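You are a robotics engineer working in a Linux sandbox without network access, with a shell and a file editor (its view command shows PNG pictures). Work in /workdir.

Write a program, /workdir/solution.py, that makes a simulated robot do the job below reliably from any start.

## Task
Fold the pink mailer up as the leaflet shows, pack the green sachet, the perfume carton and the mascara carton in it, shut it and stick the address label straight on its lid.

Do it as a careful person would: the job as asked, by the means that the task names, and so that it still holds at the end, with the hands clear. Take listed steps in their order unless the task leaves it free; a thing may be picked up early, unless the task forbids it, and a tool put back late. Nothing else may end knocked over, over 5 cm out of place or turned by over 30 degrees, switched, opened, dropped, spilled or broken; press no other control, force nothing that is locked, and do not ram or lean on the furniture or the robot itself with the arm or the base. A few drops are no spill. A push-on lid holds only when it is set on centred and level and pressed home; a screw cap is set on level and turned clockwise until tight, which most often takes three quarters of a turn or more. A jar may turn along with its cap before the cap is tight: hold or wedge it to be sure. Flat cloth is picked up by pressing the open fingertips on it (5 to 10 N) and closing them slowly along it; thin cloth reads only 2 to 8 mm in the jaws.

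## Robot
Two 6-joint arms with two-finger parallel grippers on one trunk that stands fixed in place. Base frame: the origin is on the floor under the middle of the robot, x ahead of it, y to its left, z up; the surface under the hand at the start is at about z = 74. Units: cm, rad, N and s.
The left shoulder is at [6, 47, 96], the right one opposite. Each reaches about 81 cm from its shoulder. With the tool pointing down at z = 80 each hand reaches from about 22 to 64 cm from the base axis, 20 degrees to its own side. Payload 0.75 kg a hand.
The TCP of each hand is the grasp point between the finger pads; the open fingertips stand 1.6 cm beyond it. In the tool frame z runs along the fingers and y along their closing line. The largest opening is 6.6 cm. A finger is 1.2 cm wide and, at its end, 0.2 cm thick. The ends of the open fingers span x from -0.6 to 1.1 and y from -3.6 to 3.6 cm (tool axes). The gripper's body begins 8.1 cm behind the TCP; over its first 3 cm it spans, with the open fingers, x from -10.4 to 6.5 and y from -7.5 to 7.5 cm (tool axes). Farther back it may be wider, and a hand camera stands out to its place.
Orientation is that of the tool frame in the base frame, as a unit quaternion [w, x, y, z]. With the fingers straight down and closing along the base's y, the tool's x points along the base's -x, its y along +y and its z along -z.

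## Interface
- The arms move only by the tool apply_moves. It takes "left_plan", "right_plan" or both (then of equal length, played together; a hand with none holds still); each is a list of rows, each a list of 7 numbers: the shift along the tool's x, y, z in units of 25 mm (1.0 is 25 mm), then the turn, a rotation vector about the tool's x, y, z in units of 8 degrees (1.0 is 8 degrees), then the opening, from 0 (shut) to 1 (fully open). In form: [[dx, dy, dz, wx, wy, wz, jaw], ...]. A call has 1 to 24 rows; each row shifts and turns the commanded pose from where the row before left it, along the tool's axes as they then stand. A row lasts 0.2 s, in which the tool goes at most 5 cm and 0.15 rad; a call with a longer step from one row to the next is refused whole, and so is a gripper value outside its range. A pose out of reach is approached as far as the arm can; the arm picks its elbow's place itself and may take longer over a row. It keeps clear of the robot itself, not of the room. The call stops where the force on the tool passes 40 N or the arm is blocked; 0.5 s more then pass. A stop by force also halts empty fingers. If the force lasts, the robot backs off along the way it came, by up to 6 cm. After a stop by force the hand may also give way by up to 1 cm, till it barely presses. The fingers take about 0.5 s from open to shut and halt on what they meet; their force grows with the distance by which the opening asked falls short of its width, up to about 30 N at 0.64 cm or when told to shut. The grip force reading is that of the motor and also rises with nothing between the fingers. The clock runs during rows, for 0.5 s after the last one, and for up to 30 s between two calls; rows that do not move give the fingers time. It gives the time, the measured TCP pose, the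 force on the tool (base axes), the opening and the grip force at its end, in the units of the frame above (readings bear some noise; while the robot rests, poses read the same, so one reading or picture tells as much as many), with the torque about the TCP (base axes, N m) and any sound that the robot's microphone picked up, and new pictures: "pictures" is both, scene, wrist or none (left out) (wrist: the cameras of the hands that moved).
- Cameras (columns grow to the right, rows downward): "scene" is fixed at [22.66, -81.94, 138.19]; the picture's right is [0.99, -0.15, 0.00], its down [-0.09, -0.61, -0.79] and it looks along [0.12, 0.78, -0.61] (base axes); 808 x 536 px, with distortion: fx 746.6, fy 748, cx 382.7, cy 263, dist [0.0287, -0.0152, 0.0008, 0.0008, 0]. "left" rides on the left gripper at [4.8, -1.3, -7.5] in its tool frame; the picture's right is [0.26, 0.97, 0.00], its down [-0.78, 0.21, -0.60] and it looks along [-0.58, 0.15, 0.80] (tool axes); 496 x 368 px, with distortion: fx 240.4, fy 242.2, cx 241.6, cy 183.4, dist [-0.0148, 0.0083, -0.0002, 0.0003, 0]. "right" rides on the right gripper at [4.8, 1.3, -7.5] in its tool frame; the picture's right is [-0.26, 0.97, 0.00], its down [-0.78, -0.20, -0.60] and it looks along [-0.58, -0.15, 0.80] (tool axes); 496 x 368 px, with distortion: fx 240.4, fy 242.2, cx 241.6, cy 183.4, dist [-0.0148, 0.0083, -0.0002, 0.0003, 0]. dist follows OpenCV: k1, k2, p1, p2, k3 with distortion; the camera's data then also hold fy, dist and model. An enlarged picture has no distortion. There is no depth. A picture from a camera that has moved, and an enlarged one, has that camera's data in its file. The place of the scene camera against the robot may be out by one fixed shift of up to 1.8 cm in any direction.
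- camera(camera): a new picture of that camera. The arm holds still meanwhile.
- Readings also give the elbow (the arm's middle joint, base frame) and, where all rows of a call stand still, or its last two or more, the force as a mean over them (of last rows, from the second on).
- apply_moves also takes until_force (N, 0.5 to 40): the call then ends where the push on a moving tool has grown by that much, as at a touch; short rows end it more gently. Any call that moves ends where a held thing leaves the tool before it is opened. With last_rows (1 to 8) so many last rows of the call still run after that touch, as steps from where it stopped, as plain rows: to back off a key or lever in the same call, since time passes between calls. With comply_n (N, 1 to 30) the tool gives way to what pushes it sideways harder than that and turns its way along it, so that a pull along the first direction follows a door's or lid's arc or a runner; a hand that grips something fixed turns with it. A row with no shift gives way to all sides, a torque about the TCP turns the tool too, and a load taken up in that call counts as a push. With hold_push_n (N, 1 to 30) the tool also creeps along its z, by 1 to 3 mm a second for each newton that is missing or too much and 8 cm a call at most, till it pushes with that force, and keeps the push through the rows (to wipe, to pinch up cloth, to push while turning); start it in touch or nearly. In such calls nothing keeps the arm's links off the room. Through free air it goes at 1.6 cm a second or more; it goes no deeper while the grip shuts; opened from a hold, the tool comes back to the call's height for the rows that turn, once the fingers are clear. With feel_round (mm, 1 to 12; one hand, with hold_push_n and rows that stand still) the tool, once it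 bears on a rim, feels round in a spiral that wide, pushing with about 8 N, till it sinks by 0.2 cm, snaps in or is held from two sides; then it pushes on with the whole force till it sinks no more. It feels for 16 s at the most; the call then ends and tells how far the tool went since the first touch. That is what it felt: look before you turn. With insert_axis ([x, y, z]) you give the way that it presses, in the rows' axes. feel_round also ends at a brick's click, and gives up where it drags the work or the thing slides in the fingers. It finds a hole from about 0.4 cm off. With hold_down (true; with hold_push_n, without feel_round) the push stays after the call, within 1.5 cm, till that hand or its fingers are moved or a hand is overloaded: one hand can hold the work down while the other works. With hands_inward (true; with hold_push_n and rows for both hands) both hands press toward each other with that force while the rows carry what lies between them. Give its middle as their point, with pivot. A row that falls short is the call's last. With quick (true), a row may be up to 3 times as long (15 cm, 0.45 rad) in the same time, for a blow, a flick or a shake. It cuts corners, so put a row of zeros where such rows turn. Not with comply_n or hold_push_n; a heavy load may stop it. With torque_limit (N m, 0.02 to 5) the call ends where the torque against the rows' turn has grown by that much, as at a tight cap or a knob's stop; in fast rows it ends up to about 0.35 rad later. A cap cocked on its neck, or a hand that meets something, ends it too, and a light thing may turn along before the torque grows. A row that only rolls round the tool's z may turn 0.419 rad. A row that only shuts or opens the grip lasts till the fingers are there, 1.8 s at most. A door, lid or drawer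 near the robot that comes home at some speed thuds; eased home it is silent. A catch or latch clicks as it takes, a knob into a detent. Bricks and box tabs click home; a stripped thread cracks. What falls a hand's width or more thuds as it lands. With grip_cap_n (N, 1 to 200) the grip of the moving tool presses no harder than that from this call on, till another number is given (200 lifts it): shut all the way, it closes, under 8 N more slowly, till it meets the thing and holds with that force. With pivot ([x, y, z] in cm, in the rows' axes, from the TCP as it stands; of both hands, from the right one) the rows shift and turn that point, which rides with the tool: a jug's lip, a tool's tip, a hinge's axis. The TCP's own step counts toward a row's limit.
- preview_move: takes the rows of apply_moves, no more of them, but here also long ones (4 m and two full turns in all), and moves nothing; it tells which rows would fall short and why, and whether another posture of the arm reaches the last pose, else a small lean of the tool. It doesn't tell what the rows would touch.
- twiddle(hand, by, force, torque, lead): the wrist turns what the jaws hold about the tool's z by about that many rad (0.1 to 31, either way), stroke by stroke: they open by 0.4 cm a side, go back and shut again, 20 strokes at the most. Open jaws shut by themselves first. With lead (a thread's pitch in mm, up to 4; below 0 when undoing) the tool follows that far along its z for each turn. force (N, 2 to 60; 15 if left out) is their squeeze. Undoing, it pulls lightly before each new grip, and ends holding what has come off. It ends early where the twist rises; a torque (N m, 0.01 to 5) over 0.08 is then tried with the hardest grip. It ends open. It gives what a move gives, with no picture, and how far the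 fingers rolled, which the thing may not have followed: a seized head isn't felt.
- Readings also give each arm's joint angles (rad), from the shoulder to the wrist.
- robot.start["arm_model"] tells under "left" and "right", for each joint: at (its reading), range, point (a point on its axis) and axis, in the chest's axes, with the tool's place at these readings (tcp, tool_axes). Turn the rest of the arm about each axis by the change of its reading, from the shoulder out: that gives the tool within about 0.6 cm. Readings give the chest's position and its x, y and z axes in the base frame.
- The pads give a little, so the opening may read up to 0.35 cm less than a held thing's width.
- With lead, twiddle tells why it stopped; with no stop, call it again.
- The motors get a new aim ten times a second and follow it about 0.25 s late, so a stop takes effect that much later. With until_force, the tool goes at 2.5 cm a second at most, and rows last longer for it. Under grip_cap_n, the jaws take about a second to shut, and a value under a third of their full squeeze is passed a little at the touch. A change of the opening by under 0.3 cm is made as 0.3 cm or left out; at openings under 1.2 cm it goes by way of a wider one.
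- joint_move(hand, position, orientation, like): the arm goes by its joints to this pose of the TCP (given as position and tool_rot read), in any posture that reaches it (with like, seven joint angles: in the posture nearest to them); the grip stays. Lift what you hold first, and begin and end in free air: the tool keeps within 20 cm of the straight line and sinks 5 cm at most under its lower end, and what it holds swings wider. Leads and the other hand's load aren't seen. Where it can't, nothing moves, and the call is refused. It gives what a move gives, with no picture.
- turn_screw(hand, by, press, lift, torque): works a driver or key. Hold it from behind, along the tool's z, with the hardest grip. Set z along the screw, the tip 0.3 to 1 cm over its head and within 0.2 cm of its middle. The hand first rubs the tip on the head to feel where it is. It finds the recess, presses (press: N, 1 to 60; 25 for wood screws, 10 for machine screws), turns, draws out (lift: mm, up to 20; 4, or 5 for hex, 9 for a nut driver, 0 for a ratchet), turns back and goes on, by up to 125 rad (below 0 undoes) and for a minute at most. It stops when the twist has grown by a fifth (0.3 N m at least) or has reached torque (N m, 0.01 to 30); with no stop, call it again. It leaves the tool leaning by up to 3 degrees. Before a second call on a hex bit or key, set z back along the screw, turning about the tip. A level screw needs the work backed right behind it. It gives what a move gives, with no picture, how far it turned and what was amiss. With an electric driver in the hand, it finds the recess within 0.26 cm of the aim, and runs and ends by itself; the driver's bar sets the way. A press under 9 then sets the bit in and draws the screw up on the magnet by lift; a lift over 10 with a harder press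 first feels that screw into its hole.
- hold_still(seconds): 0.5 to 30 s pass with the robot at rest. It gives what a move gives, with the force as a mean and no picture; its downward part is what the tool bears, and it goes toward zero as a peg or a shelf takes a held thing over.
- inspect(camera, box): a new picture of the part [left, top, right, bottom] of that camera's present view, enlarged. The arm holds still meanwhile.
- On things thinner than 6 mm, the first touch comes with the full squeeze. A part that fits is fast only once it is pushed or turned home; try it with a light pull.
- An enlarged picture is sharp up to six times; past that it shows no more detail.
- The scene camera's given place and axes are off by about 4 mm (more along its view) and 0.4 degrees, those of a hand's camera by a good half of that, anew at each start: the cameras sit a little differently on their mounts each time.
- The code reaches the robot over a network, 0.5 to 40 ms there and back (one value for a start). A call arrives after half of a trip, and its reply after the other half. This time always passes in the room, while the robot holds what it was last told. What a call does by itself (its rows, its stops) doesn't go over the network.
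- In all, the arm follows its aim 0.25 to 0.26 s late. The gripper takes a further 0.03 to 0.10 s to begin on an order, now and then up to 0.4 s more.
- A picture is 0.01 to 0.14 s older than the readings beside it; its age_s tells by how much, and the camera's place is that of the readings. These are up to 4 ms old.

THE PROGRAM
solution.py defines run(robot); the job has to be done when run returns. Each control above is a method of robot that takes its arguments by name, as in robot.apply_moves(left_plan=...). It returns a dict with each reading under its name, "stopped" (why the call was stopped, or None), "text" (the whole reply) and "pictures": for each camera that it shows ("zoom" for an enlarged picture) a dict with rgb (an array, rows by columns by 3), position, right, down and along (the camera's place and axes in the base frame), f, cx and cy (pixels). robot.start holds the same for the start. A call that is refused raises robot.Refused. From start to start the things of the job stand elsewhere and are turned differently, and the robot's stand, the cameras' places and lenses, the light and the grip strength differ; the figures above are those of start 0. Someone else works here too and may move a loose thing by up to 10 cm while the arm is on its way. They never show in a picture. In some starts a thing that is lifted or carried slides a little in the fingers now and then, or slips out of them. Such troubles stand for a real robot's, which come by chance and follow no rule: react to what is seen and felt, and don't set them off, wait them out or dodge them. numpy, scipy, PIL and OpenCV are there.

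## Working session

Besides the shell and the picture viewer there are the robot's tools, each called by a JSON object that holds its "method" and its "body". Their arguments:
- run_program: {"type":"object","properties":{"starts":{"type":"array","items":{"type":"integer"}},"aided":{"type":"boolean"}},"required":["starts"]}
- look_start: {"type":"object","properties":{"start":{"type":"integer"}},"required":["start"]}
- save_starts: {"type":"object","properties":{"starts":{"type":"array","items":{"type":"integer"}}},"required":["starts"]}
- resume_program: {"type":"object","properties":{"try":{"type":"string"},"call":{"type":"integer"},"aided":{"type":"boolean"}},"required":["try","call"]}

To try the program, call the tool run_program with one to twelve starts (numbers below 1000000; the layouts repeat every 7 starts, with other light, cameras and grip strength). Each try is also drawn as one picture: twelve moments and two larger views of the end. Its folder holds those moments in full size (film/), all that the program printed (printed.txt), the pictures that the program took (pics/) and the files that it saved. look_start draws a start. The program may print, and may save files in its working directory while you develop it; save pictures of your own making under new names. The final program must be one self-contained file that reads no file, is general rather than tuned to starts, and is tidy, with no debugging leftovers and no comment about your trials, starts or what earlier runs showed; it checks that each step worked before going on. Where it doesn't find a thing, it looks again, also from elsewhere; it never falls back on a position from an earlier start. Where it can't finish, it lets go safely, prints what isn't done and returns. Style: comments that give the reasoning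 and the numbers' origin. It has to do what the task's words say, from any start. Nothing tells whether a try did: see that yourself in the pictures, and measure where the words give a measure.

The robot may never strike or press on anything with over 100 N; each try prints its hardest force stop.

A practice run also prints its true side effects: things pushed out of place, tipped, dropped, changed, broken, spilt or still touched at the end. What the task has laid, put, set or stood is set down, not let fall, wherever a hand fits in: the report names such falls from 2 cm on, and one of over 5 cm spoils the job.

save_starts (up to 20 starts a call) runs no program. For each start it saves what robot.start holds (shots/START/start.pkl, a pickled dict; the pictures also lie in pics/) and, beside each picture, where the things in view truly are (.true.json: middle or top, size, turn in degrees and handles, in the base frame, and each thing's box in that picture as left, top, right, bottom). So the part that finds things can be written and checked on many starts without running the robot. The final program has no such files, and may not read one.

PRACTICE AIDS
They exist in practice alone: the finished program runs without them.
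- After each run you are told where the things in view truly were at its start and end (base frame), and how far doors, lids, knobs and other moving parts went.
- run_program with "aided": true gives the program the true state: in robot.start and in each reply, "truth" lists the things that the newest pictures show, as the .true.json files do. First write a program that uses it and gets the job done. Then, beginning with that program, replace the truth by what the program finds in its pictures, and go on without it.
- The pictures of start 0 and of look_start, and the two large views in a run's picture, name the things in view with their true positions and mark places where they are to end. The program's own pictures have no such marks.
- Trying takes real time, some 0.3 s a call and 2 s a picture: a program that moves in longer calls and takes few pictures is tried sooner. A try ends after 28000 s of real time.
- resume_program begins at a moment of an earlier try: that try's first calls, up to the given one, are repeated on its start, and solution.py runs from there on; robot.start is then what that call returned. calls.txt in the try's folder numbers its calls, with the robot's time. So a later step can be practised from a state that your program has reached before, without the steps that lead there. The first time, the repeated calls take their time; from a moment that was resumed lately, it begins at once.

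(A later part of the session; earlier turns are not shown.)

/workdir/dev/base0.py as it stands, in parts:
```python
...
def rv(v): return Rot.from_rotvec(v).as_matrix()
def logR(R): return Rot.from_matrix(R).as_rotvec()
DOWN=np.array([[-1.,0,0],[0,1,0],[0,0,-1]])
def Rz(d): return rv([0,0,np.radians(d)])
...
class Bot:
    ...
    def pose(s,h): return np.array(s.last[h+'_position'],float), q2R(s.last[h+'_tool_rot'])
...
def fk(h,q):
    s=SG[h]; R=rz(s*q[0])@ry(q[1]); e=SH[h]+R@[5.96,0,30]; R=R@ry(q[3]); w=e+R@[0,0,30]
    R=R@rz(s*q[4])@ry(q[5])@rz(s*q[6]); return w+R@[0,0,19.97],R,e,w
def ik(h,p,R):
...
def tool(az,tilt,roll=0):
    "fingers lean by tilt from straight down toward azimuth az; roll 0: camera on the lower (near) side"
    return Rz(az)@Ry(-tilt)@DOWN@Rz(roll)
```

View /workdir/dev/m.png

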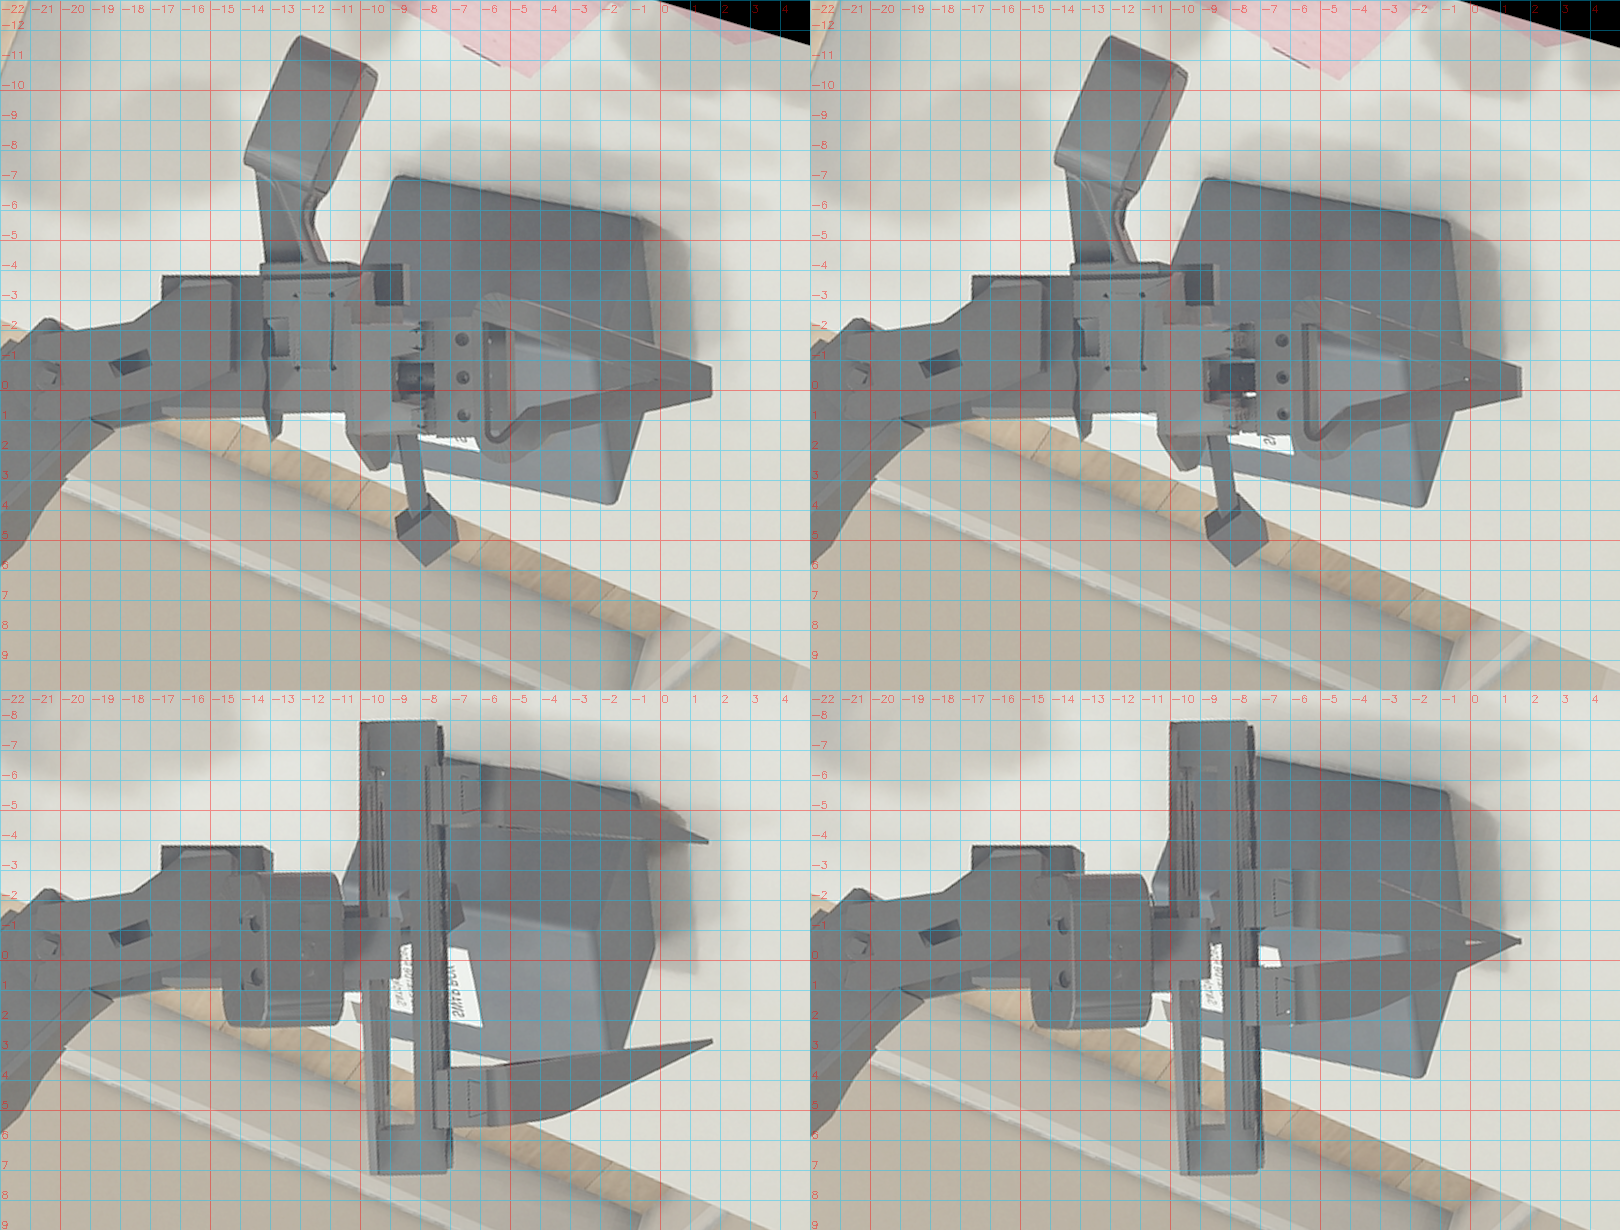

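```bash
cd /workdir
cat > dev/exp0.py <<'EOF'
TIP=1.65
class Exp(Bot):
    def frame(s):
        m=[t for t in s.last['truth'] if t['name']=='pink mailer'][0]
        s.o=np.array(m['centre'][:2]+[74.0]); s.B=Rz(m['yaw']+90); print('box',s.o,m['yaw']+90,m['tilt'])
    def P(s,p,R,jaw,off=0):
        "tip point p and tool R in box frame; off=+-1 picks one finger"
        Rw=s.B@R; return (s.o+s.B@np.array(p,float)-Rw@[0,off*3.3*jaw,TIP],Rw,jaw)
    def path(s,h,poses,step=1.0,still=1,quiet=False,**kw):
        rows=[]
        for p,R,j in poses:
            if ik(h,p,R) is None: print('UNREACH',h,p); return
            p0,R0=s.cmd[h]
            n=max(1,int(np.ceil(np.linalg.norm(p-p0)/step)),int(np.ceil(np.linalg.norm(logR(R0.T@R))/0.14)))
            rows+=s.rows(h,p,R,n,j); s.cmd[h]=(p,R); s.jaw[h]=j
        rows+=[[0]*6+[j]]*still
        for i in range(0,len(rows),24):
            k=dict(kw)
            if i+24<len(rows): k.pop('pictures',None)
            s.last=s.r.apply_moves(**{h+'_plan':[[float(a) for a in r] for r in rows[i:i+24]]},**k)
            extra=[l for l in s.last['text'].split('\n') if not l.startswith(('left','right','chest','clock')) or 'short' in l]
            if extra: print('  !!',extra)
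        p,R=s.pose(h)
        if not quiet: print(h[0],'t',s.last['clock'],'tip',s.B.T@(p+TIP*R[:,2]-s.o),'err',s.B.T@(p-s.cmd[h][0]),'F',s.B.T@s.last[h+'_wrist_force'],'w',s.last[h+'_grip_width'])
        if 'pictures' in kw: s.ang()
    def ang(s):
        T=s.last.get('truth',[]); m=[t for t in T if t['name']=='pink mailer']
        print('    ',{t['name'][12:].replace('left ','L').replace('right ','R'):t['now'] for t in T if 'now' in t and abs(t['now'])>0.5},[(t['centre'],t['yaw']+90,t['tilt']) for t in m])
    def look(s,c='scene'):
        r=s.r.camera(camera=c); s.last={**s.last,**r}; s.ang()
EOF
cat dev/base0.py dev/exp0.py > solution.py; cat >> solution.py <<'EOF'
def run(robot):
    b=Exp(robot); b.frame(); P=b.P
    H=tool(-90,35)
    b.path('left',[P([0,13,15],H,1),P([0,13,2],H,1)],step=4)
    b.path('left',[P([0,13,-1.5],H,1)])
    W=tool(90,10,-90)
    W=tool(0,5)
    print(ik('right',*P([-13,-5,1],W,0)[:2]))
    b.path('right',[P([-10,-12,20],W,0),P([-13,-5,10],W,0),P([-13.3,-5,2],W,0)],step=4)
    b.path('right',[P([-13.3,-5,-0.7],W,0)],pictures='both')
    b.path('right',[P([-11.3,-5,-0.5],W,0)],pictures='both')
    for a in (10,20,35,50,70,90):
        r=5.7; a=np.radians(a)
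        b.path('right',[P([-5.66-r*np.cos(a),-5,r*np.sin(a)*0.9],W,0)],pictures='both')
    b.path('right',[P([-11,-5,7],W,0)],pictures='both')
    b.path('right',[P([-7,-5,4.5],W,0),P([-3.5,-5,4.5],W,0)],pictures='both')
    b.path('right',[P([-11,-5,7],W,0)],pictures='both')
    b.last=robot.hold_still(seconds=10); b.look()
    b.last=robot.hold_still(seconds=20); b.look()
EOF
```

```text
(no output)
```

{"method": "run_program", "body": {"starts": [2], "aided": true}}

```text
start 2: the program ran to its end; ended at 55 s after 18 calls; force stops 0; side effects: swap box left side is still touched; picture: runs/006_start2/film.png
truly, at the start (base frame, cm): pink mailer middle [37.0, -1.5, 74.1], turned -85.0 degrees; green sachet middle [46.6, -34.2, 78.4], turned -90.0 degrees; pink mailer inside top [37.4, -1.5, 74.3], turned -85.0 degrees; perfume carton middle [39.1, -34.2, 77.2], turned -87.0 degrees; mascara carton middle [31.6, -34.2, 77.2], turned -81.0 degrees; address label middle [38.8, 37.5, 81.5], turned -105.0 degrees; pink mailer left outer wall middle [35.8, 10.9, 74.1], turned to -0.0 degrees (shut 90.0, open 0.0); pink mailer left front ear middle [27.3, 9.2, 74.1], turned to -0.0 degrees (shut 90.0, open 0.0); pink mailer front wall middle [28.2, -2.3, 74.1], turned to 0.0 degrees (shut 90.0, open 0.0); pink mailer left wall top middle [35.5, 14.4, 74.1], turned to 0.0 degrees (shut 90.0, open 0.0); pink mailer left back ear middle [44.6, 10.7, 74.1], turned to 0.0 degrees (shut 90.0, open 0.0); pink mailer back wall middle [45.7, -0.7, 74.1], turned to -0.0 degrees (shut 90.0, open 0.0); pink mailer left inner wall middle [35.2, 17.8, 74.1], turned to 0.0 degrees (shut 90.0, open 0.0); pink mailer right outer wall middle [38.1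, -14.0, 74.1], turned to -0.0 degrees (shut 90.0, open 0.0); pink mailer right front ear middle [29.4, -13.7, 74.1], turned to -0.0 degrees (shut 90.0, open 0.0); pink mailer left lid wing middle [53.4, 10.5, 74.1], turned to 0.0 degrees (shut 90.0, open 0.0)
truly, at the end (base frame, cm): pink mailer middle [37.8, -2.6, 74.2], turned -84.0 degrees; green sachet middle [46.6, -34.2, 78.4], turned -90.0 degrees; pink mailer inside top [38.2, -2.6, 74.3], turned -84.0 degrees; perfume carton middle [39.1, -34.2, 77.2], turned -87.0 degrees; mascara carton middle [31.6, -34.2, 77.2], turned -81.0 degrees; address label middle [38.8, 37.5, 81.5], turned -105.0 degrees; pink mailer left outer wall middle [36.5, 9.8, 74.1], turned to -0.1 degrees (shut 90.0, open 0.0); pink mailer left wall top middle [36.1, 13.3, 74.1], turned to 1.3 degrees (shut 90.0, open 0.0); pink mailer left inner wall middle [35.7, 16.7, 74.2], turned to -0.0 degrees (shut 90.0, open 0.0); pink mailer left front ear middle [28.0, 7.9, 74.2], turned to 0.0 degrees (shut 90.0, open 0.0); pink mailer left back ear middle [45.2, 9.8, 74.2], turned to 0.0 degrees (shut 90.0, open 0.0); pink mailer front wall middle [29.1, -3.5, 74.2], turned to 0.1 degrees (shut 90.0, open 0.0); pink mailer right front ear middle [30.4, -14.9, 74.2], turned to -0.0 degrees (shut 90.0, open 0.0); pink mailer back wall middle [46.6, -1.7, 74.2], turned to -0.1 degrees (shut 90.0, open 0.0); pink mailer right outer wall middle [39.1, -15.0, 74.2], turned to -0.0 degrees (shut 90.0, open 0.0); pink mailer left lid wing middle [54.1, 9.7, 74.2], turned to 0.0 degrees (shut 90.0, open 0.0)
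truly, parts that move: pink mailer left outer wall turns from 90 (shut) to 0 (open) degrees: -0 at the start, -0.1 to -0 on the way, -0.1 at the end; pink mailer left front ear turns from 90 (shut) to 0 (open) degrees: -0 at the start, -0 to -0 on the way, 0 at the end; pink mailer front wall turns from 90 (shut) to 0 (open) degrees: 0 at the start, 0 to 0.1 on the way, 0.1 at the end; pink mailer left wall top turns from 90 (shut) to 0 (open) degrees: 0 at the start, 0 to 1.3 on the way, 1.3 at the end; pink mailer left back ear turns from 90 (shut) to 0 (open) degrees: 0 at the start, 0 to 0 on the way, 0 at the end; pink mailer back wall turns from 90 (shut) to 0 (open) degrees: -0 at the start, -0.1 to -0 on the way, -0.1 at the end; pink mailer left inner wall turns from 90 (shut) to 0 (open) degrees: 0 at the start, 0 to 0 on the way, -0 at the end; pink mailer right outer wall turns from 90 (shut) to 0 (open) degrees: -0 at the start, -0 to -0 on the way, -0 at the end
box [37.  -1.5 74. ] 5.0 0
l t 3.9 tip [ 0.12 12.52  2.62] err [ 0.11 -0.45  0.61] F [0.21 0.08 2.3 ] w 6.6
l t 5.5 tip [ 0.5  11.82  1.22] err [ 0.47 -1.11  2.67] F [-9.24 13.76 31.9 ] w 6.6
[ 1.17  0.58  0.    1.78 -0.11  0.74  1.17]
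r t 8.6 tip [-12.65  -4.98   2.43] err [0.63 0.02 0.43] F [1.84 0.34 2.1 ] w 0.0
  !! ["right hand out of reach, approached as far as the arm can: row 3 (row 3: the arm would meet the robot's body; short by 0.9 cm and 0.0 rad)"]
r t 9.7 tip [-12.66  -4.96   1.  ] err [0.62 0.04 1.7 ] F [ 0.86 -1.68  7.8 ] w 0.0
     {'Lwall top': 1.2} [([37.6, -2.4, 74.2], 6.0, 0)]
r t 11.0 tip [-11.25  -5.23   0.57] err [ 0.05 -0.22  1.07] F [-3.81 -4.49  2.7 ] w 0.0
     {'Lwall top': 1.2} [([37.6, -2.4, 74.2], 6.0, 0)]
r t 12.1 tip [-11.38  -5.59   0.94] err [-0.1  -0.55  0.05] F [ 0.36 -0.43 -4.2 ] w 0.0
     {'Lwall top': 1.2} [([37.6, -2.4, 74.2], 6.0, 0)]
r t 13.1 tip [-11.28  -5.55   1.79] err [-0.25 -0.51  0.03] F [-0.87 -0.73 -4.  ] w 0.0
     {'Lwall top': 1.2} [([37.6, -2.4, 74.2], 6.0, 0)]
r t 14.2 tip [-10.63  -5.54   2.93] err [-0.3  -0.49 -0.02] F [-0.45  0.64 -3.1 ] w 0.0
     {'Lwall top': 1.2} [([37.6, -2.4, 74.2], 6.0, 0)]
r t 15.3 tip [-9.67 -5.45  3.98] err [-0.34 -0.41  0.05] F [-1.13  0.8  -4.2 ] w 0.0
     {'Lwall top': 1.2} [([37.7, -2.4, 74.2], 6.0, 0)]
r t 16.5 tip [-7.94 -5.37  5.11] err [-0.32 -0.34  0.29] F [-1.66 -1.76 -2.6 ] w 0.0
     {'Lwall top': 1.2} [([37.7, -2.5, 74.2], 6.0, 0)]
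r t 17.6 tip [-5.77 -5.1   6.12] err [-0.12 -0.08  0.99] F [-4.08 -5.36  0.5 ] w 0.0
     {'Lwall top': 1.2} [([37.7, -2.5, 74.2], 6.0, 0)]
r t 19.6 tip [-10.74  -5.17   7.35] err [ 0.26 -0.14  0.35] F [ 4.36  6.24 -1.3 ] w 0.0
     {'Lwall top': 1.2} [([37.7, -2.5, 74.2], 6.0, 0)]
r t 22.1 tip [-3.71 -5.16  5.5 ] err [-0.21 -0.14  1.  ] F [-4.17 -5.26  1.5 ] w 0.0
     {'Lwall top': 1.2} [([37.7, -2.5, 74.2], 6.0, 0)]
r t 24.4 tip [-10.83  -5.21   7.34] err [ 0.18 -0.18  0.34] F [ 4.38  6.44 -2.  ] w 0.0
     {'Lwall top': 1.2} [([37.7, -2.5, 74.2], 6.0, 0)]
     {'Lwall top': 1.2} [([37.7, -2.5, 74.2], 6.0, 0)]
     {'Lwall top': 1.3} [([37.8, -2.6, 74.2], 6.0, 0)]
```

```bash
cd /workdir; cat dev/base0.py dev/exp0.py > solution.py; cat >> solution.py <<'EOF'
def run(robot):
    b=Exp(robot); b.o=np.array([0,0,74.]); b.B=np.eye(3); P=b.P
    log=[]; rng=np.random.default_rng(0)
    def rec(h,tag): log.append((h,tag,b.cmd[h],{k:v for k,v in b.last.items() if k not in('pictures','truth')}))
    b.path('left',[P([30,25,25],DOWN,1)],step=4,quiet=True)
    h='right'
    for c,R0 in (([36,-8,12],tool(70,30)),([30,-15,14],tool(20,0))):
        b.path(h,[P(c,R0,0)],step=4,quiet=True)
        for i in range(14):
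            b.path(h,[P(c+rng.uniform(-2,2,3),rv(rng.uniform(-.15,.15,3))@R0,0)],step=2,quiet=True); rec(h,'air')
    b.path(h,[P([52,-20,12],tool(30,20),0)],step=4,quiet=True)
    R0=tool(30,20)
    b.path(h,[P([52,-20,3],R0,0)],step=4,quiet=True)
    for z in (2,1.5,1,0.5,0,-0.5,-1,-1.5):
        b.path(h,[P([52,-20,z],R0,0)]); rec(h,'press')
    for k in range(3):
        b.last=robot.hold_still(seconds=3); print(b.last[h+'_position'],b.last[h+'_mean force']); rec(h,'press')
    for d in ([0,1],[0,2],[0,3],[0,0],[0,-1],[0,-2],[0,-3],[0,0],[.5,0],[1,0],[0,0],[-.5,0],[-1,0],[0,0]):
        b.path(h,[P([52+d[0],-20+d[1],-1.2],R0,0)]); rec(h,'press')
    b.path(h,[P([52,-20,8],R0,0)])
    pickle.dump(log,open('log.pkl','wb'))
EOF
```

```text
(no output)
```

{"method": "run_program", "body": {"starts": [4]}}

```text
start 4: the program ran to its end; ended at 76 s after 59 calls; force stops 1, the hardest at 40 N; side effects: none; picture: runs/007_start4/film.png
truly, at the start (base frame, cm): pink mailer middle [35.2, 2.4, 74.1], turned -67.0 degrees; green sachet middle [48.5, -32.4, 78.4], turned -75.0 degrees; pink mailer inside top [35.6, 2.5, 74.3], turned -67.0 degrees; perfume carton middle [41.2, -34.3, 77.2], turned -73.0 degrees; mascara carton middle [33.9, -36.2, 77.2], turned -67.0 degrees; address label middle [34.3, 39.5, 81.5], turned -99.0 degrees; sample block middle [40.7, -34.5, 75.2], turned -75.0 degrees; pink mailer left outer wall middle [30.3, 13.8, 74.1], turned to -0.0 degrees (shut 90.0, open 0.0); pink mailer left back ear middle [38.6, 16.4, 74.1], turned to 0.0 degrees (shut 90.0, open 0.0); pink mailer left wall top middle [28.9, 17.0, 74.1], turned to 0.0 degrees (shut 90.0, open 0.0); pink mailer left front ear middle [22.7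, 9.5, 74.1], turned to -0.0 degrees (shut 90.0, open 0.0); pink mailer back wall middle [43.3, 5.9, 74.1], turned to -0.0 degrees (shut 90.0, open 0.0); pink mailer left inner wall middle [27.5, 20.2, 74.1], turned to 0.0 degrees (shut 90.0, open 0.0); pink mailer right inner wall middle [42.9, -15.5, 74.1], turned to 0.0 degrees (shut 90.0, open 0.0); pink mailer right front ear middle [31.9, -11.6, 74.1], turned to -0.0 degrees (shut 90.0, open 0.0); pink mailer front wall middle [27.2, -1.1, 74.1], turned to 0.0 degrees (shut 90.0, open 0.0)
truly, at the end (base frame, cm): pink mailer middle [35.2, 2.4, 74.1], turned -67.0 degrees; green sachet middle [48.5, -32.4, 78.4], turned -75.0 degrees; pink mailer inside top [35.6, 2.5, 74.3], turned -67.0 degrees; mascara carton middle [33.9, -36.2, 77.2], turned -67.0 degrees; address label middle [34.3, 39.5, 81.5], turned -99.0 degrees; pink mailer right inner wall middle [42.9, -15.5, 74.1], turned to 0.0 degrees (shut 90.0, open 0.0); pink mailer right wall top middle [41.6, -12.3, 74.1], turned to 0.0 degrees (shut 90.0, open 0.0); sample block middle [40.7, -34.5, 75.2], turned -75.0 degrees; pink mailer right outer wall middle [40.2, -9.1, 74.1], turned to -0.0 degrees (shut 90.0, open 0.0); pink mailer right back ear middle [47.8, -4.7, 74.1], turned to 0.0 degrees (shut 90.0, open 0.0); pink mailer right front ear middle [31.9, -11.6, 74.1], turned to -0.0 degrees (shut 90.0, open 0.0); pink mailer right lid wing middle [55.5, -0.4, 74.1], turned to 0.0 degrees (shut 90.0, open 0.0); pink mailer left inner wall middle [27.5, 20.2, 74.1], turned to 0.0 degrees (shut 90.0, open 0.0); pink mailer left wall top middle [28.9, 17.0, 74.1], turned to 0.0 degrees (shut 90.0, open 0.0); label feeder middle [38.3, 38.9,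 77.7], turned -99.0 degrees; pink mailer left outer wall middle [30.3, 13.8, 74.1], turned to -0.0 degrees (shut 90.0, open 0.0)
truly, parts that move: pink mailer left outer wall turns from 90 (shut) to 0 (open) degrees: -0 at the start, -0 to -0 on the way, -0 at the end; pink mailer left back ear turns from 90 (shut) to 0 (open) degrees: 0 at the start, 0 to 0 on the way, 0 at the end; pink mailer left wall top turns from 90 (shut) to 0 (open) degrees: 0 at the start, 0 to 0 on the way, 0 at the end; pink mailer left front ear turns from 90 (shut) to 0 (open) degrees: -0 at the start, -0 to -0 on the way, -0 at the end; pink mailer back wall turns from 90 (shut) to 0 (open) degrees: -0 at the start, -0 to -0 on the way, -0 at the end; pink mailer left inner wall turns from 90 (shut) to 0 (open) degrees: 0 at the start, 0 to 0 on the way, 0 at the end; pink mailer right inner wall turns from 90 (shut) to 0 (open) degrees: 0 at the start, 0 to 0 on the way, 0 at the end; pink mailer right front ear turns from 90 (shut) to 0 (open) degrees: -0 at the start, -0 to -0 on the way, -0 at the end
 [-1.5 -0.1  2.2] w 0.0
r t 47.5 tip [ 52.03 -19.76   0.36] err [0.03 0.24 0.86] F [-9.1 -6.3 12.3] w 0.0
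r t 48.5 tip [ 52.05 -19.76   0.34] err [0.05 0.24 1.34] F [-13.5  -8.3  20.4] w 0.0
r t 49.4 tip [ 52.06 -19.76   0.33] err [0.06 0.24 1.83] F [-17.6  -9.6  26.7] w 0.0
[51.58, -20.04, 75.87] [-19.05, -10.35, 27.51]
[51.58, -20.04, 75.87] [-19.24, -10.47, 27.98]
[51.58, -20.04, 75.87] [-19.43, -10.61, 28.02]
r t 61.0 tip [ 52.31 -19.58   0.34] err [ 0.31 -0.57  1.54] F [-21.9 -16.   26.9] w 0.0
  !! ['stops so far: 1, the hardest at 40 N', 'stopped in row 2 (right hand): the force on the tool passed its limit at 40 N (the readings are from after the stop); the commanded pose is now the measured one']
r t 61.9 tip [ 52.46 -19.25   0.43] err [ 0.46 -1.24  1.63] F [ 3.1  2.1 -0.2] w 0.0
  !! ['stops so far: 1, the hardest at 40 N']
r t 62.8 tip [ 52.41 -18.81   0.65] err [ 0.4  -1.8   1.85] F [-6.5 -4.3  2.3] w 0.0
  !! ['stops so far: 1, the hardest at 40 N']
r t 64.1 tip [ 52.23 -20.38   0.38] err [ 0.22 -0.39  1.58] F [6.4 7.1 1.2] w 0.0
  !! ['stops so far: 1, the hardest at 40 N']
r t 65.0 tip [ 52.22 -21.42   0.37] err [ 0.21 -0.43  1.57] F [ 6.   5.8 -0.4] w 0.0
  !! ['stops so far: 1, the hardest at 40 N']
r t 65.9 tip [ 52.13 -22.45   0.36] err [ 0.12 -0.46  1.56] F [ 5.3  6.6 -0.2] w 0.0
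  !! ['stops so far: 1, the hardest at 40 N']
r t 66.8 tip [ 52.12 -23.56   0.36] err [ 0.12 -0.57  1.56] F [ 5.6  4.4 -0.9] w 0.0
  !! ['stops so far: 1, the hardest at 40 N']
r t 68.1 tip [ 52.3  -21.82   0.66] err [ 0.3  -1.81  1.86] F [-5.8 -4.2  2.8] w 0.0
  !! ['stops so far: 1, the hardest at 40 N']
r t 69.1 tip [ 52.78 -21.56   0.69] err [ 0.28 -1.55  1.89] F [-6.4 -4.   2. ] w 0.0
  !! ['stops so far: 1, the hardest at 40 N']
r t 70.0 tip [ 53.19 -21.3    0.73] err [ 0.19 -1.29  1.93] F [-6.2 -2.1  1.5] w 0.0
  !! ['stops so far: 1, the hardest at 40 N']
r t 70.9 tip [ 52.88 -21.47   0.37] err [ 0.87 -1.46  1.57] F [ 8.   3.2 -1.9] w 0.0
  !! ['stops so far: 1, the hardest at 40 N']
r t 71.8 tip [ 52.44 -21.58   0.38] err [ 0.93 -1.57  1.58] F [ 8.5  2.8 -1.7] w 0.0
  !! ['stops so far: 1, the hardest at 40 N']
r t 72.7 tip [ 51.94 -21.67   0.39] err [ 0.93 -1.66  1.59] F [ 8.5  2.6 -1.3] w 0.0
  !! ['stops so far: 1, the hardest at 40 N']
r t 73.6 tip [ 52.16 -21.44   0.68] err [ 0.16 -1.43  1.88] F [-6.9 -2.3  2.6] w 0.0
  !! ['stops so far: 1, the hardest at 40 N']
r t 76.3 tip [ 51.77 -21.65   8.28] err [-0.2  -1.63  0.29] F [-0.9  1.  -4.1] w 0.0
```

```bash
cd /workdir; cat > /tmp/t.py <<'EOF'
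import sys; sys.path.insert(0,'/workdir/dev')
from base0 import *
log=pickle.load(open('runs/007_start4/log.pkl','rb'))
def jac(h,q):
    p,R,_,_=fk(h,q); J=[]
    for j in (0,1,3,4,5,6):
        d=np.array(q,float); d[j]+=1e-5; p2,R2,_,_=fk(h,d); J.append(np.r_[(p2-p)/100,logR(R2@R.T)]/1e-5)
    return np.array(J).T
E=[];T=[]
for h,tag,(p,R),r in log[:40]:
    q=np.array(r[h+'_joint angles']); qc=ik(h,p,R); e=(q-qc)[[0,1,3,4,5,6]]
    t=jac(h,q).T@np.r_[r[h+'_wrist_force'],r[h+'_ft_torque']]
    E.append(e);T.append(t)
    if len(E)%3==0 or tag=='press': print(tag,(e*1000).round(0),t,np.array(r[h+'_wrist_force']))
E=np.array(E);T=np.array(T)
for j in range(6): a=np.polyfit(E[:,j],T[:,j],1); print(j,a,np.std(np.polyval(a,E[:,j])-T[:,j]), np.abs(T[:28,j]).max())
EOF
python3 /tmp/t.py
```

```text
air [  4.   2.  -0. -10.   3.   5.] [ 0.37  0.8   2.47 -0.15  1.23 -0.03] [-5.  -4.7 -0.8]
air [ -4. -10.  -7.  -1.   7.  -5.] [-0.3  -0.84 -0.81  0.04 -0.2   0.  ] [1.1 0.2 1.8]
air [-10.  -4.   8.  -3.  -3.  -6.] [ 0.11  0.47  2.4  -0.18  1.26 -0.05] [-4.4 -5.8  0. ]
air [-2. -1.  3. -6.  1. -0.] [-0.02  0.36  2.23 -0.18  1.18 -0.02] [-4.1 -5.8  0.4]
air [  3.  18. -11.  -7.   4.  15.] [-0.16 -0.11 -2.11  0.08 -1.23  0.12] [ 4.1  5.5 -0.5]
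air [ 4. -8. 17. -3. -5.  8.] [0.61 0.53 2.61 0.41 1.47 0.08] [-6.  -5.3 -0.1]
air [ -6.  17. -13.  -5.   5.  -9.] [-0.54  0.04 -2.11 -0.33 -1.33 -0.06] [ 5.6  5.  -0.7]
air [  5.  17. -14.  -9.   7.   1.] [ 0.1   0.36 -1.93  0.02 -1.44 -0.09] [ 4.8  5.8 -1.9]
air [  7. -12.  21.  -4. -11.  -3.] [ 0.03  0.78  2.57  0.2   1.31 -0.03] [-4.6 -5.6 -1.3]
press [  6.  -5. -10.  -6.  10.  13.] [ 0.25 -1.46 -1.11  0.07 -0.27  0.03] [0.8 1.1 2.6]
press [ 6. -5. -9. -6. 14. 13.] [ 0.22 -0.73 -0.28  0.05  0.05  0.03] [-0.5  0.3  1.7]
press [ 6. -4. -9. -6. 12. 11.] [ 0.23 -1.48 -0.42  0.1   0.09  0.06] [-1.4 -0.2  3.4]
press [ 6. -4. -9. -6. 12. 13.] [ 0.39 -0.79  0.07  0.06  0.26  0.  ] [-1.8 -0.2  2.3]
press [ 6. -5. -8. -6. 15. 13.] [ 0.34 -0.77  0.01  0.05  0.23  0.  ] [-1.5 -0.1  2.2]
press [  6. -15.  -7.  -6.  23.  12.] [-0.39 -4.04  1.01 -0.06  1.49 -0.01] [-9.1 -6.3 12.3]
press [  4. -26.  -5.  -5.  31.  12.] [-0.17 -7.17  0.73 -0.04  2.02  0.  ] [-13.5  -8.3  20.4]
press [  4. -38.  -5.  -5.  41.  12.] [ 0.39 -9.47  0.74  0.04  2.58 -0.02] [-17.6  -9.6  26.7]
press [  4. -38.  -5.  -5.  41.  12.] [-0.03 -9.26  1.27 -0.01  2.76 -0.  ] [-18.7 -11.1  26.7]
press [  4. -38.  -5.  -5.  41.  12.] [ 0.93 -9.66  1.15  0.17  2.77  0.01] [-19.9  -9.7  27.6]
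press [  4. -38.  -5.  -5.  41.  12.] [ 0.84 -9.67  1.21  0.13  2.81 -0.02] [-20.  -10.   27.7]
press [-11. -34.   3.  -5.  35.   7.] [-1.33 -8.5   3.06 -0.26  3.65 -0.05] [-21.9 -16.   26.9]
0 [41.91 -0.04] 0.37768113088277716 0.9479181226484557
1 [159.61  -0.87] 1.897129823344031 1.374734344995218
2 [159.96   0.85] 0.9868802401664482 2.667843705629152
3 [-4.96 -0.02] 0.14479802232873754 0.40680912996478447
4 [52.85  0.04] 1.155296236662748 1.4831520076512255
5 [ 2.78 -0.01] 0.04265333366988556 0.1317578412501671
```

```bash
cd /workdir
cat >> dev/exp0.py <<'EOF'
    def bias(s,h,pose,F):
        "command that makes the tip push with F (box frame) while standing at pose"
        p,R,j=pose; q=ik(h,p,R); J=[]; t0=p+TIP*R[:,2]
        for k in (0,1,3,4,5,6):
            d=q.copy(); d[k]+=1e-5; p2,R2,_,_=fk(h,d); J.append((p2+TIP*R2[:,2]-t0)/100/1e-5)
        q[[0,1,3,4,5,6]]+=np.array(J)@(s.B@np.array(F,float))/[43,265,227,10.4,45,10.4]
        p,R,_,_=fk(h,q); return p,R,j
    def tip(s,h,off=0):
        p,R=s.pose(h); return s.B.T@(p+R@[0,off*3.3*s.jaw[h],TIP]-s.o)
    def touch(s,h,uv,R,jaw,F,z0=1.6,off=0):
        "go down till contact, then press with F; returns read tip height"
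        pose=s.P([*uv,z0],R,jaw,off); s.path(h,[pose],quiet=True)
        z=z0; 
        while z>-2:
            z-=0.3; s.path(h,[s.bias(h,s.P([*uv,z],R,jaw,off),[0,0,-2])],still=2,quiet=True)
            if s.last[h+'_mean force'][2]>5: break
        t=s.tip(h,off)
        s.path(h,[s.bias(h,s.P([*uv,t[2]],R,jaw,off),[0,0,-F])])
        return t[2]
EOF
cat dev/base0.py dev/exp0.py > solution.py; cat >> solution.py <<'EOF'
def run(robot):
    b=Exp(robot); b.frame(); P=b.P
    H=tool(-90,35)
    b.path('left',[P([0,13,15],H,1),P([0,13,3],H,1)],step=4)
    b.touch('left',[0,12.5],H,1,14)
    W=tool(0,-3)
    b.path('right',[P([-10,-12,20],W,0),P([-13,-5,10],W,0),P([-13.3,-5,2.5],W,0)],step=4,pictures='both')
    b.frame()
    z=b.touch('right',[-13.3,-5],W,0,3)
    for u in (-12.5,-12):
        b.path('right',[b.bias('right',P([u,-5,z],W,0),[4,0,-2])],pictures='both')
    for a in (3,10,20,35,50,70,90):
        r=6.3; a=np.radians(a)
        b.path('right',[b.bias('right',P([-5.66-r*np.cos(a),-5,z+r*np.sin(a)],W,0),[4*np.cos(a),0,-4*np.sin(a)])],pictures='both')
    b.path('right',[P([-11,-5,7],W,0)],pictures='both')
    b.path('right',[P([-7,-5,4.5],W,0),P([-3.5,-5,4.5],W,0)],pictures='both')
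    b.path('right',[P([-11,-5,7],W,0)],pictures='both')
    b.last=robot.hold_still(seconds=10); b.look()
EOF
```

```text
(no output)
```

{"method": "run_program", "body": {"starts": [2], "aided": true}}

```text
start 2: the program ran to its end; ended at 49 s after 30 calls; force stops 0; side effects: swap box left side is still touched; picture: runs/008_start2/film.png
truly, at the start (base frame, cm): pink mailer middle [37.0, -1.5, 74.1], turned -85.0 degrees; green sachet middle [46.6, -34.2, 78.4], turned -90.0 degrees; pink mailer inside top [37.4, -1.5, 74.3], turned -85.0 degrees; perfume carton middle [39.1, -34.2, 77.2], turned -87.0 degrees; mascara carton middle [31.6, -34.2, 77.2], turned -81.0 degrees; address label middle [38.8, 37.5, 81.5], turned -105.0 degrees; pink mailer left outer wall middle [35.8, 10.9, 74.1], turned to -0.0 degrees (shut 90.0, open 0.0); pink mailer left front ear middle [27.3, 9.2, 74.1], turned to -0.0 degrees (shut 90.0, open 0.0); pink mailer front wall middle [28.2, -2.3, 74.1], turned to 0.0 degrees (shut 90.0, open 0.0); pink mailer left wall top middle [35.5, 14.4, 74.1], turned to 0.0 degrees (shut 90.0, open 0.0); pink mailer left back ear middle [44.6, 10.7, 74.1], turned to 0.0 degrees (shut 90.0, open 0.0); pink mailer back wall middle [45.7, -0.7, 74.1], turned to -0.0 degrees (shut 90.0, open 0.0); pink mailer left inner wall middle [35.2, 17.8, 74.1], turned to 0.0 degrees (shut 90.0, open 0.0); pink mailer right outer wall middle [38.1, -14.0, 74.1], turned to -0.0 degrees (shut 90.0, open 0.0); pink mailer right front ear middle [29.4, -13.7, 74.1], turned to -0.0 degrees (shut 90.0, open 0.0); pink mailer left lid wing middle [53.4, 10.5, 74.1], turned to 0.0 degrees (shut 90.0, open 0.0)
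truly, at the end (base frame, cm): pink mailer middle [38.1, -1.1, 74.2], turned -80.0 degrees; green sachet middle [46.6, -34.2, 78.4], turned -90.0 degrees; pink mailer inside top [38.5, -1.0, 74.3], turned -80.0 degrees; perfume carton middle [39.1, -34.2, 77.2], turned -87.0 degrees; mascara carton middle [31.6, -34.2, 77.2], turned -81.0 degrees; address label middle [38.8, 37.5, 81.5], turned -105.0 degrees; pink mailer left outer wall middle [36.0, 11.3, 74.1], turned to -0.1 degrees (shut 90.0, open 0.0); pink mailer left wall top middle [35.4, 14.7, 74.1], turned to 0.6 degrees (shut 90.0, open 0.0); pink mailer left inner wall middle [34.9, 18.1, 74.2], turned to -0.0 degrees (shut 90.0, open 0.0); pink mailer left front ear middle [27.6, 8.8, 74.2], turned to 0.0 degrees (shut 90.0, open 0.0); pink mailer front wall middle [29.4, -2.5, 74.2], turned to 0.3 degrees (shut 90.0, open 0.0); pink mailer left back ear middle [44.7, 11.7, 74.2], turned to 0.0 degrees (shut 90.0, open 0.0); pink mailer right front ear middle [31.4, -13.8, 74.2], turned to 0.0 degrees (shut 90.0, open 0.0); pink mailer back wall middle [46.8, 0.4, 74.2], turned to -0.1 degrees (shut 90.0, open 0.0); pink mailer right outer wall middle [40.1, -13.4, 74.2], turned to 0.0 degrees (shut 90.0, open 0.0); pink mailer left lid wing middle [53.6, 12.2, 74.2], turned to 0.0 degrees (shut 90.0, open 0.0)
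truly, parts that move: pink mailer left outer wall turns from 90 (shut) to 0 (open) degrees: -0 at the start, -0.1 to -0 on the way, -0.1 at the end; pink mailer left front ear turns from 90 (shut) to 0 (open) degrees: -0 at the start, -0 to -0 on the way, 0 at the end; pink mailer front wall turns from 90 (shut) to 0 (open) degrees: 0 at the start, 0 to 0.3 on the way, 0.3 at the end; pink mailer left wall top turns from 90 (shut) to 0 (open) degrees: 0 at the start, 0 to 0.6 on the way, 0.6 at the end; pink mailer left back ear turns from 90 (shut) to 0 (open) degrees: 0 at the start, 0 to 0 on the way, 0 at the end; pink mailer back wall turns from 90 (shut) to 0 (open) degrees: -0 at the start, -0.1 to -0 on the way, -0.1 at the end; pink mailer left inner wall turns from 90 (shut) to 0 (open) degrees: 0 at the start, 0 to 0 on the way, -0 at the end; pink mailer right outer wall turns from 90 (shut) to 0 (open) degrees: -0 at the start, -0 to -0 on the way, 0 at the end
box [37.  -1.5 74. ] 5.0 0
l t 3.8 tip [ 0.2  12.47  3.66] err [ 0.18 -0.5   0.64] F [ 1.23 -0.81  1.5 ] w 6.6
l t 9.4 tip [-0.07 12.45  1.22] err [ 0.67 -1.37  1.81] F [ 0.7  -4.58 12.  ] w 6.57
r t 12.3 tip [-12.68  -5.02   2.95] err [ 0.6  -0.02  0.45] F [1.43 0.28 2.5 ] w 0.0
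     {} [([37.0, -1.6, 74.2], 5.0, 0)]
box [37.  -1.6 74. ] 5.0 0
r t 21.9 tip [-12.81  -5.24  -0.14] err [ 0.55 -0.04  0.27] F [-0.52 -1.36  7.1 ] w 0.0
r t 23.4 tip [-10.78  -6.05  -0.12] err [-0.4  -0.01  0.07] F [-5.25 -3.76  1.5 ] w 0.0
     {} [([37.7, -1.3, 74.2], 8.0, 0)]
r t 24.4 tip [-10.45  -6.04  -0.12] err [-0.58  0.03  0.07] F [-5.78 -5.22  3.1 ] w 0.0
     {} [([37.9, -1.2, 74.2], 9.0, 0)]
r t 25.3 tip [-10.25  -6.08  -0.05] err [-0.49 -0.11 -0.36] F [-3.67 -1.79 -0.5 ] w 0.0
     {} [([38.0, -1.1, 74.2], 9.0, 0)]
r t 26.3 tip [-10.2   -6.43   0.05] err [-0.5  -0.4  -0.97] F [-2.03 -0.22 -3.3 ] w 0.0
     {} [([38.1, -1.1, 74.2], 10.0, 0)]
r t 27.4 tip [-9.81 -6.53  1.06] err [-0.3  -0.47 -0.95] F [-0.18  1.42 -4.  ] w 0.0
     {} [([38.1, -1.1, 74.2], 10.0, 0)]
r t 28.5 tip [-9.3  -6.55  2.3 ] err [-0.29 -0.49 -1.06] F [-1.52 -0.17 -3.6 ] w 0.0
     {} [([38.1, -1.1, 74.2], 10.0, 0)]
r t 29.7 tip [-8.6  -6.38  3.37] err [-0.29 -0.41 -1.09] F [-0.84 -0.43 -3.1 ] w 0.0
     {} [([38.1, -1.1, 74.2], 10.0, 0)]
r t 30.8 tip [-7.29 -5.96  4.88] err [-0.18 -0.27 -0.54] F [-2.52 -2.39 -1.2 ] w 0.0
     {} [([38.1, -1.1, 74.2], 10.0, 0)]
r t 32.0 tip [-5.82 -5.37  5.72] err [-0.05 -0.11  0.01] F [-4.88 -6.4   1.3 ] w 0.0
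     {} [([38.1, -1.1, 74.2], 10.0, 0)]
r t 33.9 tip [-10.58  -5.37   6.31] err [ 0.43 -0.34 -0.69] F [ 4.64  7.12 -2.9 ] w 0.0
     {} [([38.1, -1.1, 74.2], 10.0, 0)]
r t 36.4 tip [-3.6  -5.03  4.61] err [-0.1  -0.01  0.11] F [-5.35 -6.06  0.6 ] w 0.0
     {} [([38.1, -1.1, 74.2], 10.0, 0)]
r t 38.8 tip [-10.57  -5.24   6.27] err [ 0.43 -0.21 -0.73] F [ 4.54  6.03 -2.6 ] w 0.0
     {} [([38.1, -1.1, 74.2], 10.0, 0)]
     {'Lwall top': 0.6} [([38.1, -1.1, 74.2], 10.0, 0)]
```

```bash
cd /workdir; python3 - <<'EOF'
s=open('dev/exp0.py').read()
s=s.replace("if 'pictures' in kw: s.ang()","if not quiet: s.ang()")
s=s.replace("print(h[0],'t',s.last['clock'],","print(h[0],'t',s.last['clock'],round(time.time()-T0),")
s="import time\nT0=time.time()\n"+s
open('dev/exp0.py','w').write(s)
EOF
cat dev/base0.py dev/exp0.py > solution.py; cat >> solution.py <<'EOF'
def run(robot):
    b=Exp(robot); b.frame(); P=b.P
    H=tool(-90,40)
    b.path('left',[P([4,3,15],H,0),P([4,-2.5,3],H,0)],step=4)
    b.touch('left',[4,-2.5],H,0,14,z0=1.0)
    W=tool(90,15)@Rz(90)
    b.path('right',[P([-10,-12,20],W,0),P([-13,-3,10],W,0),P([-13.3,-2.5,2.5],W,0)],step=4,pictures='both')
    b.frame()
    z=b.touch('right',[-13.3,-2.5],W,0,2,z0=0.4)
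    for u in (-12.5,-12):
        b.path('right',[b.bias('right',P([u,-2.5,z],W,0),[4,0,-2])])
    for a in (3,7,12,20,35,50,70,90):
        r=6.3; a=np.radians(a)
        b.path('right',[b.bias('right',P([-5.66-r*np.cos(a),-2.5,z+r*np.sin(a)],W,0),[4*np.cos(a),0,-4*np.sin(a)])],**({'pictures':'wrist'} if 0.3<a<0.4 else {}))
    b.path('right',[P([-11,-2.5,7],W,0)],pictures='scene')
EOF
```

```text
(no output)
```

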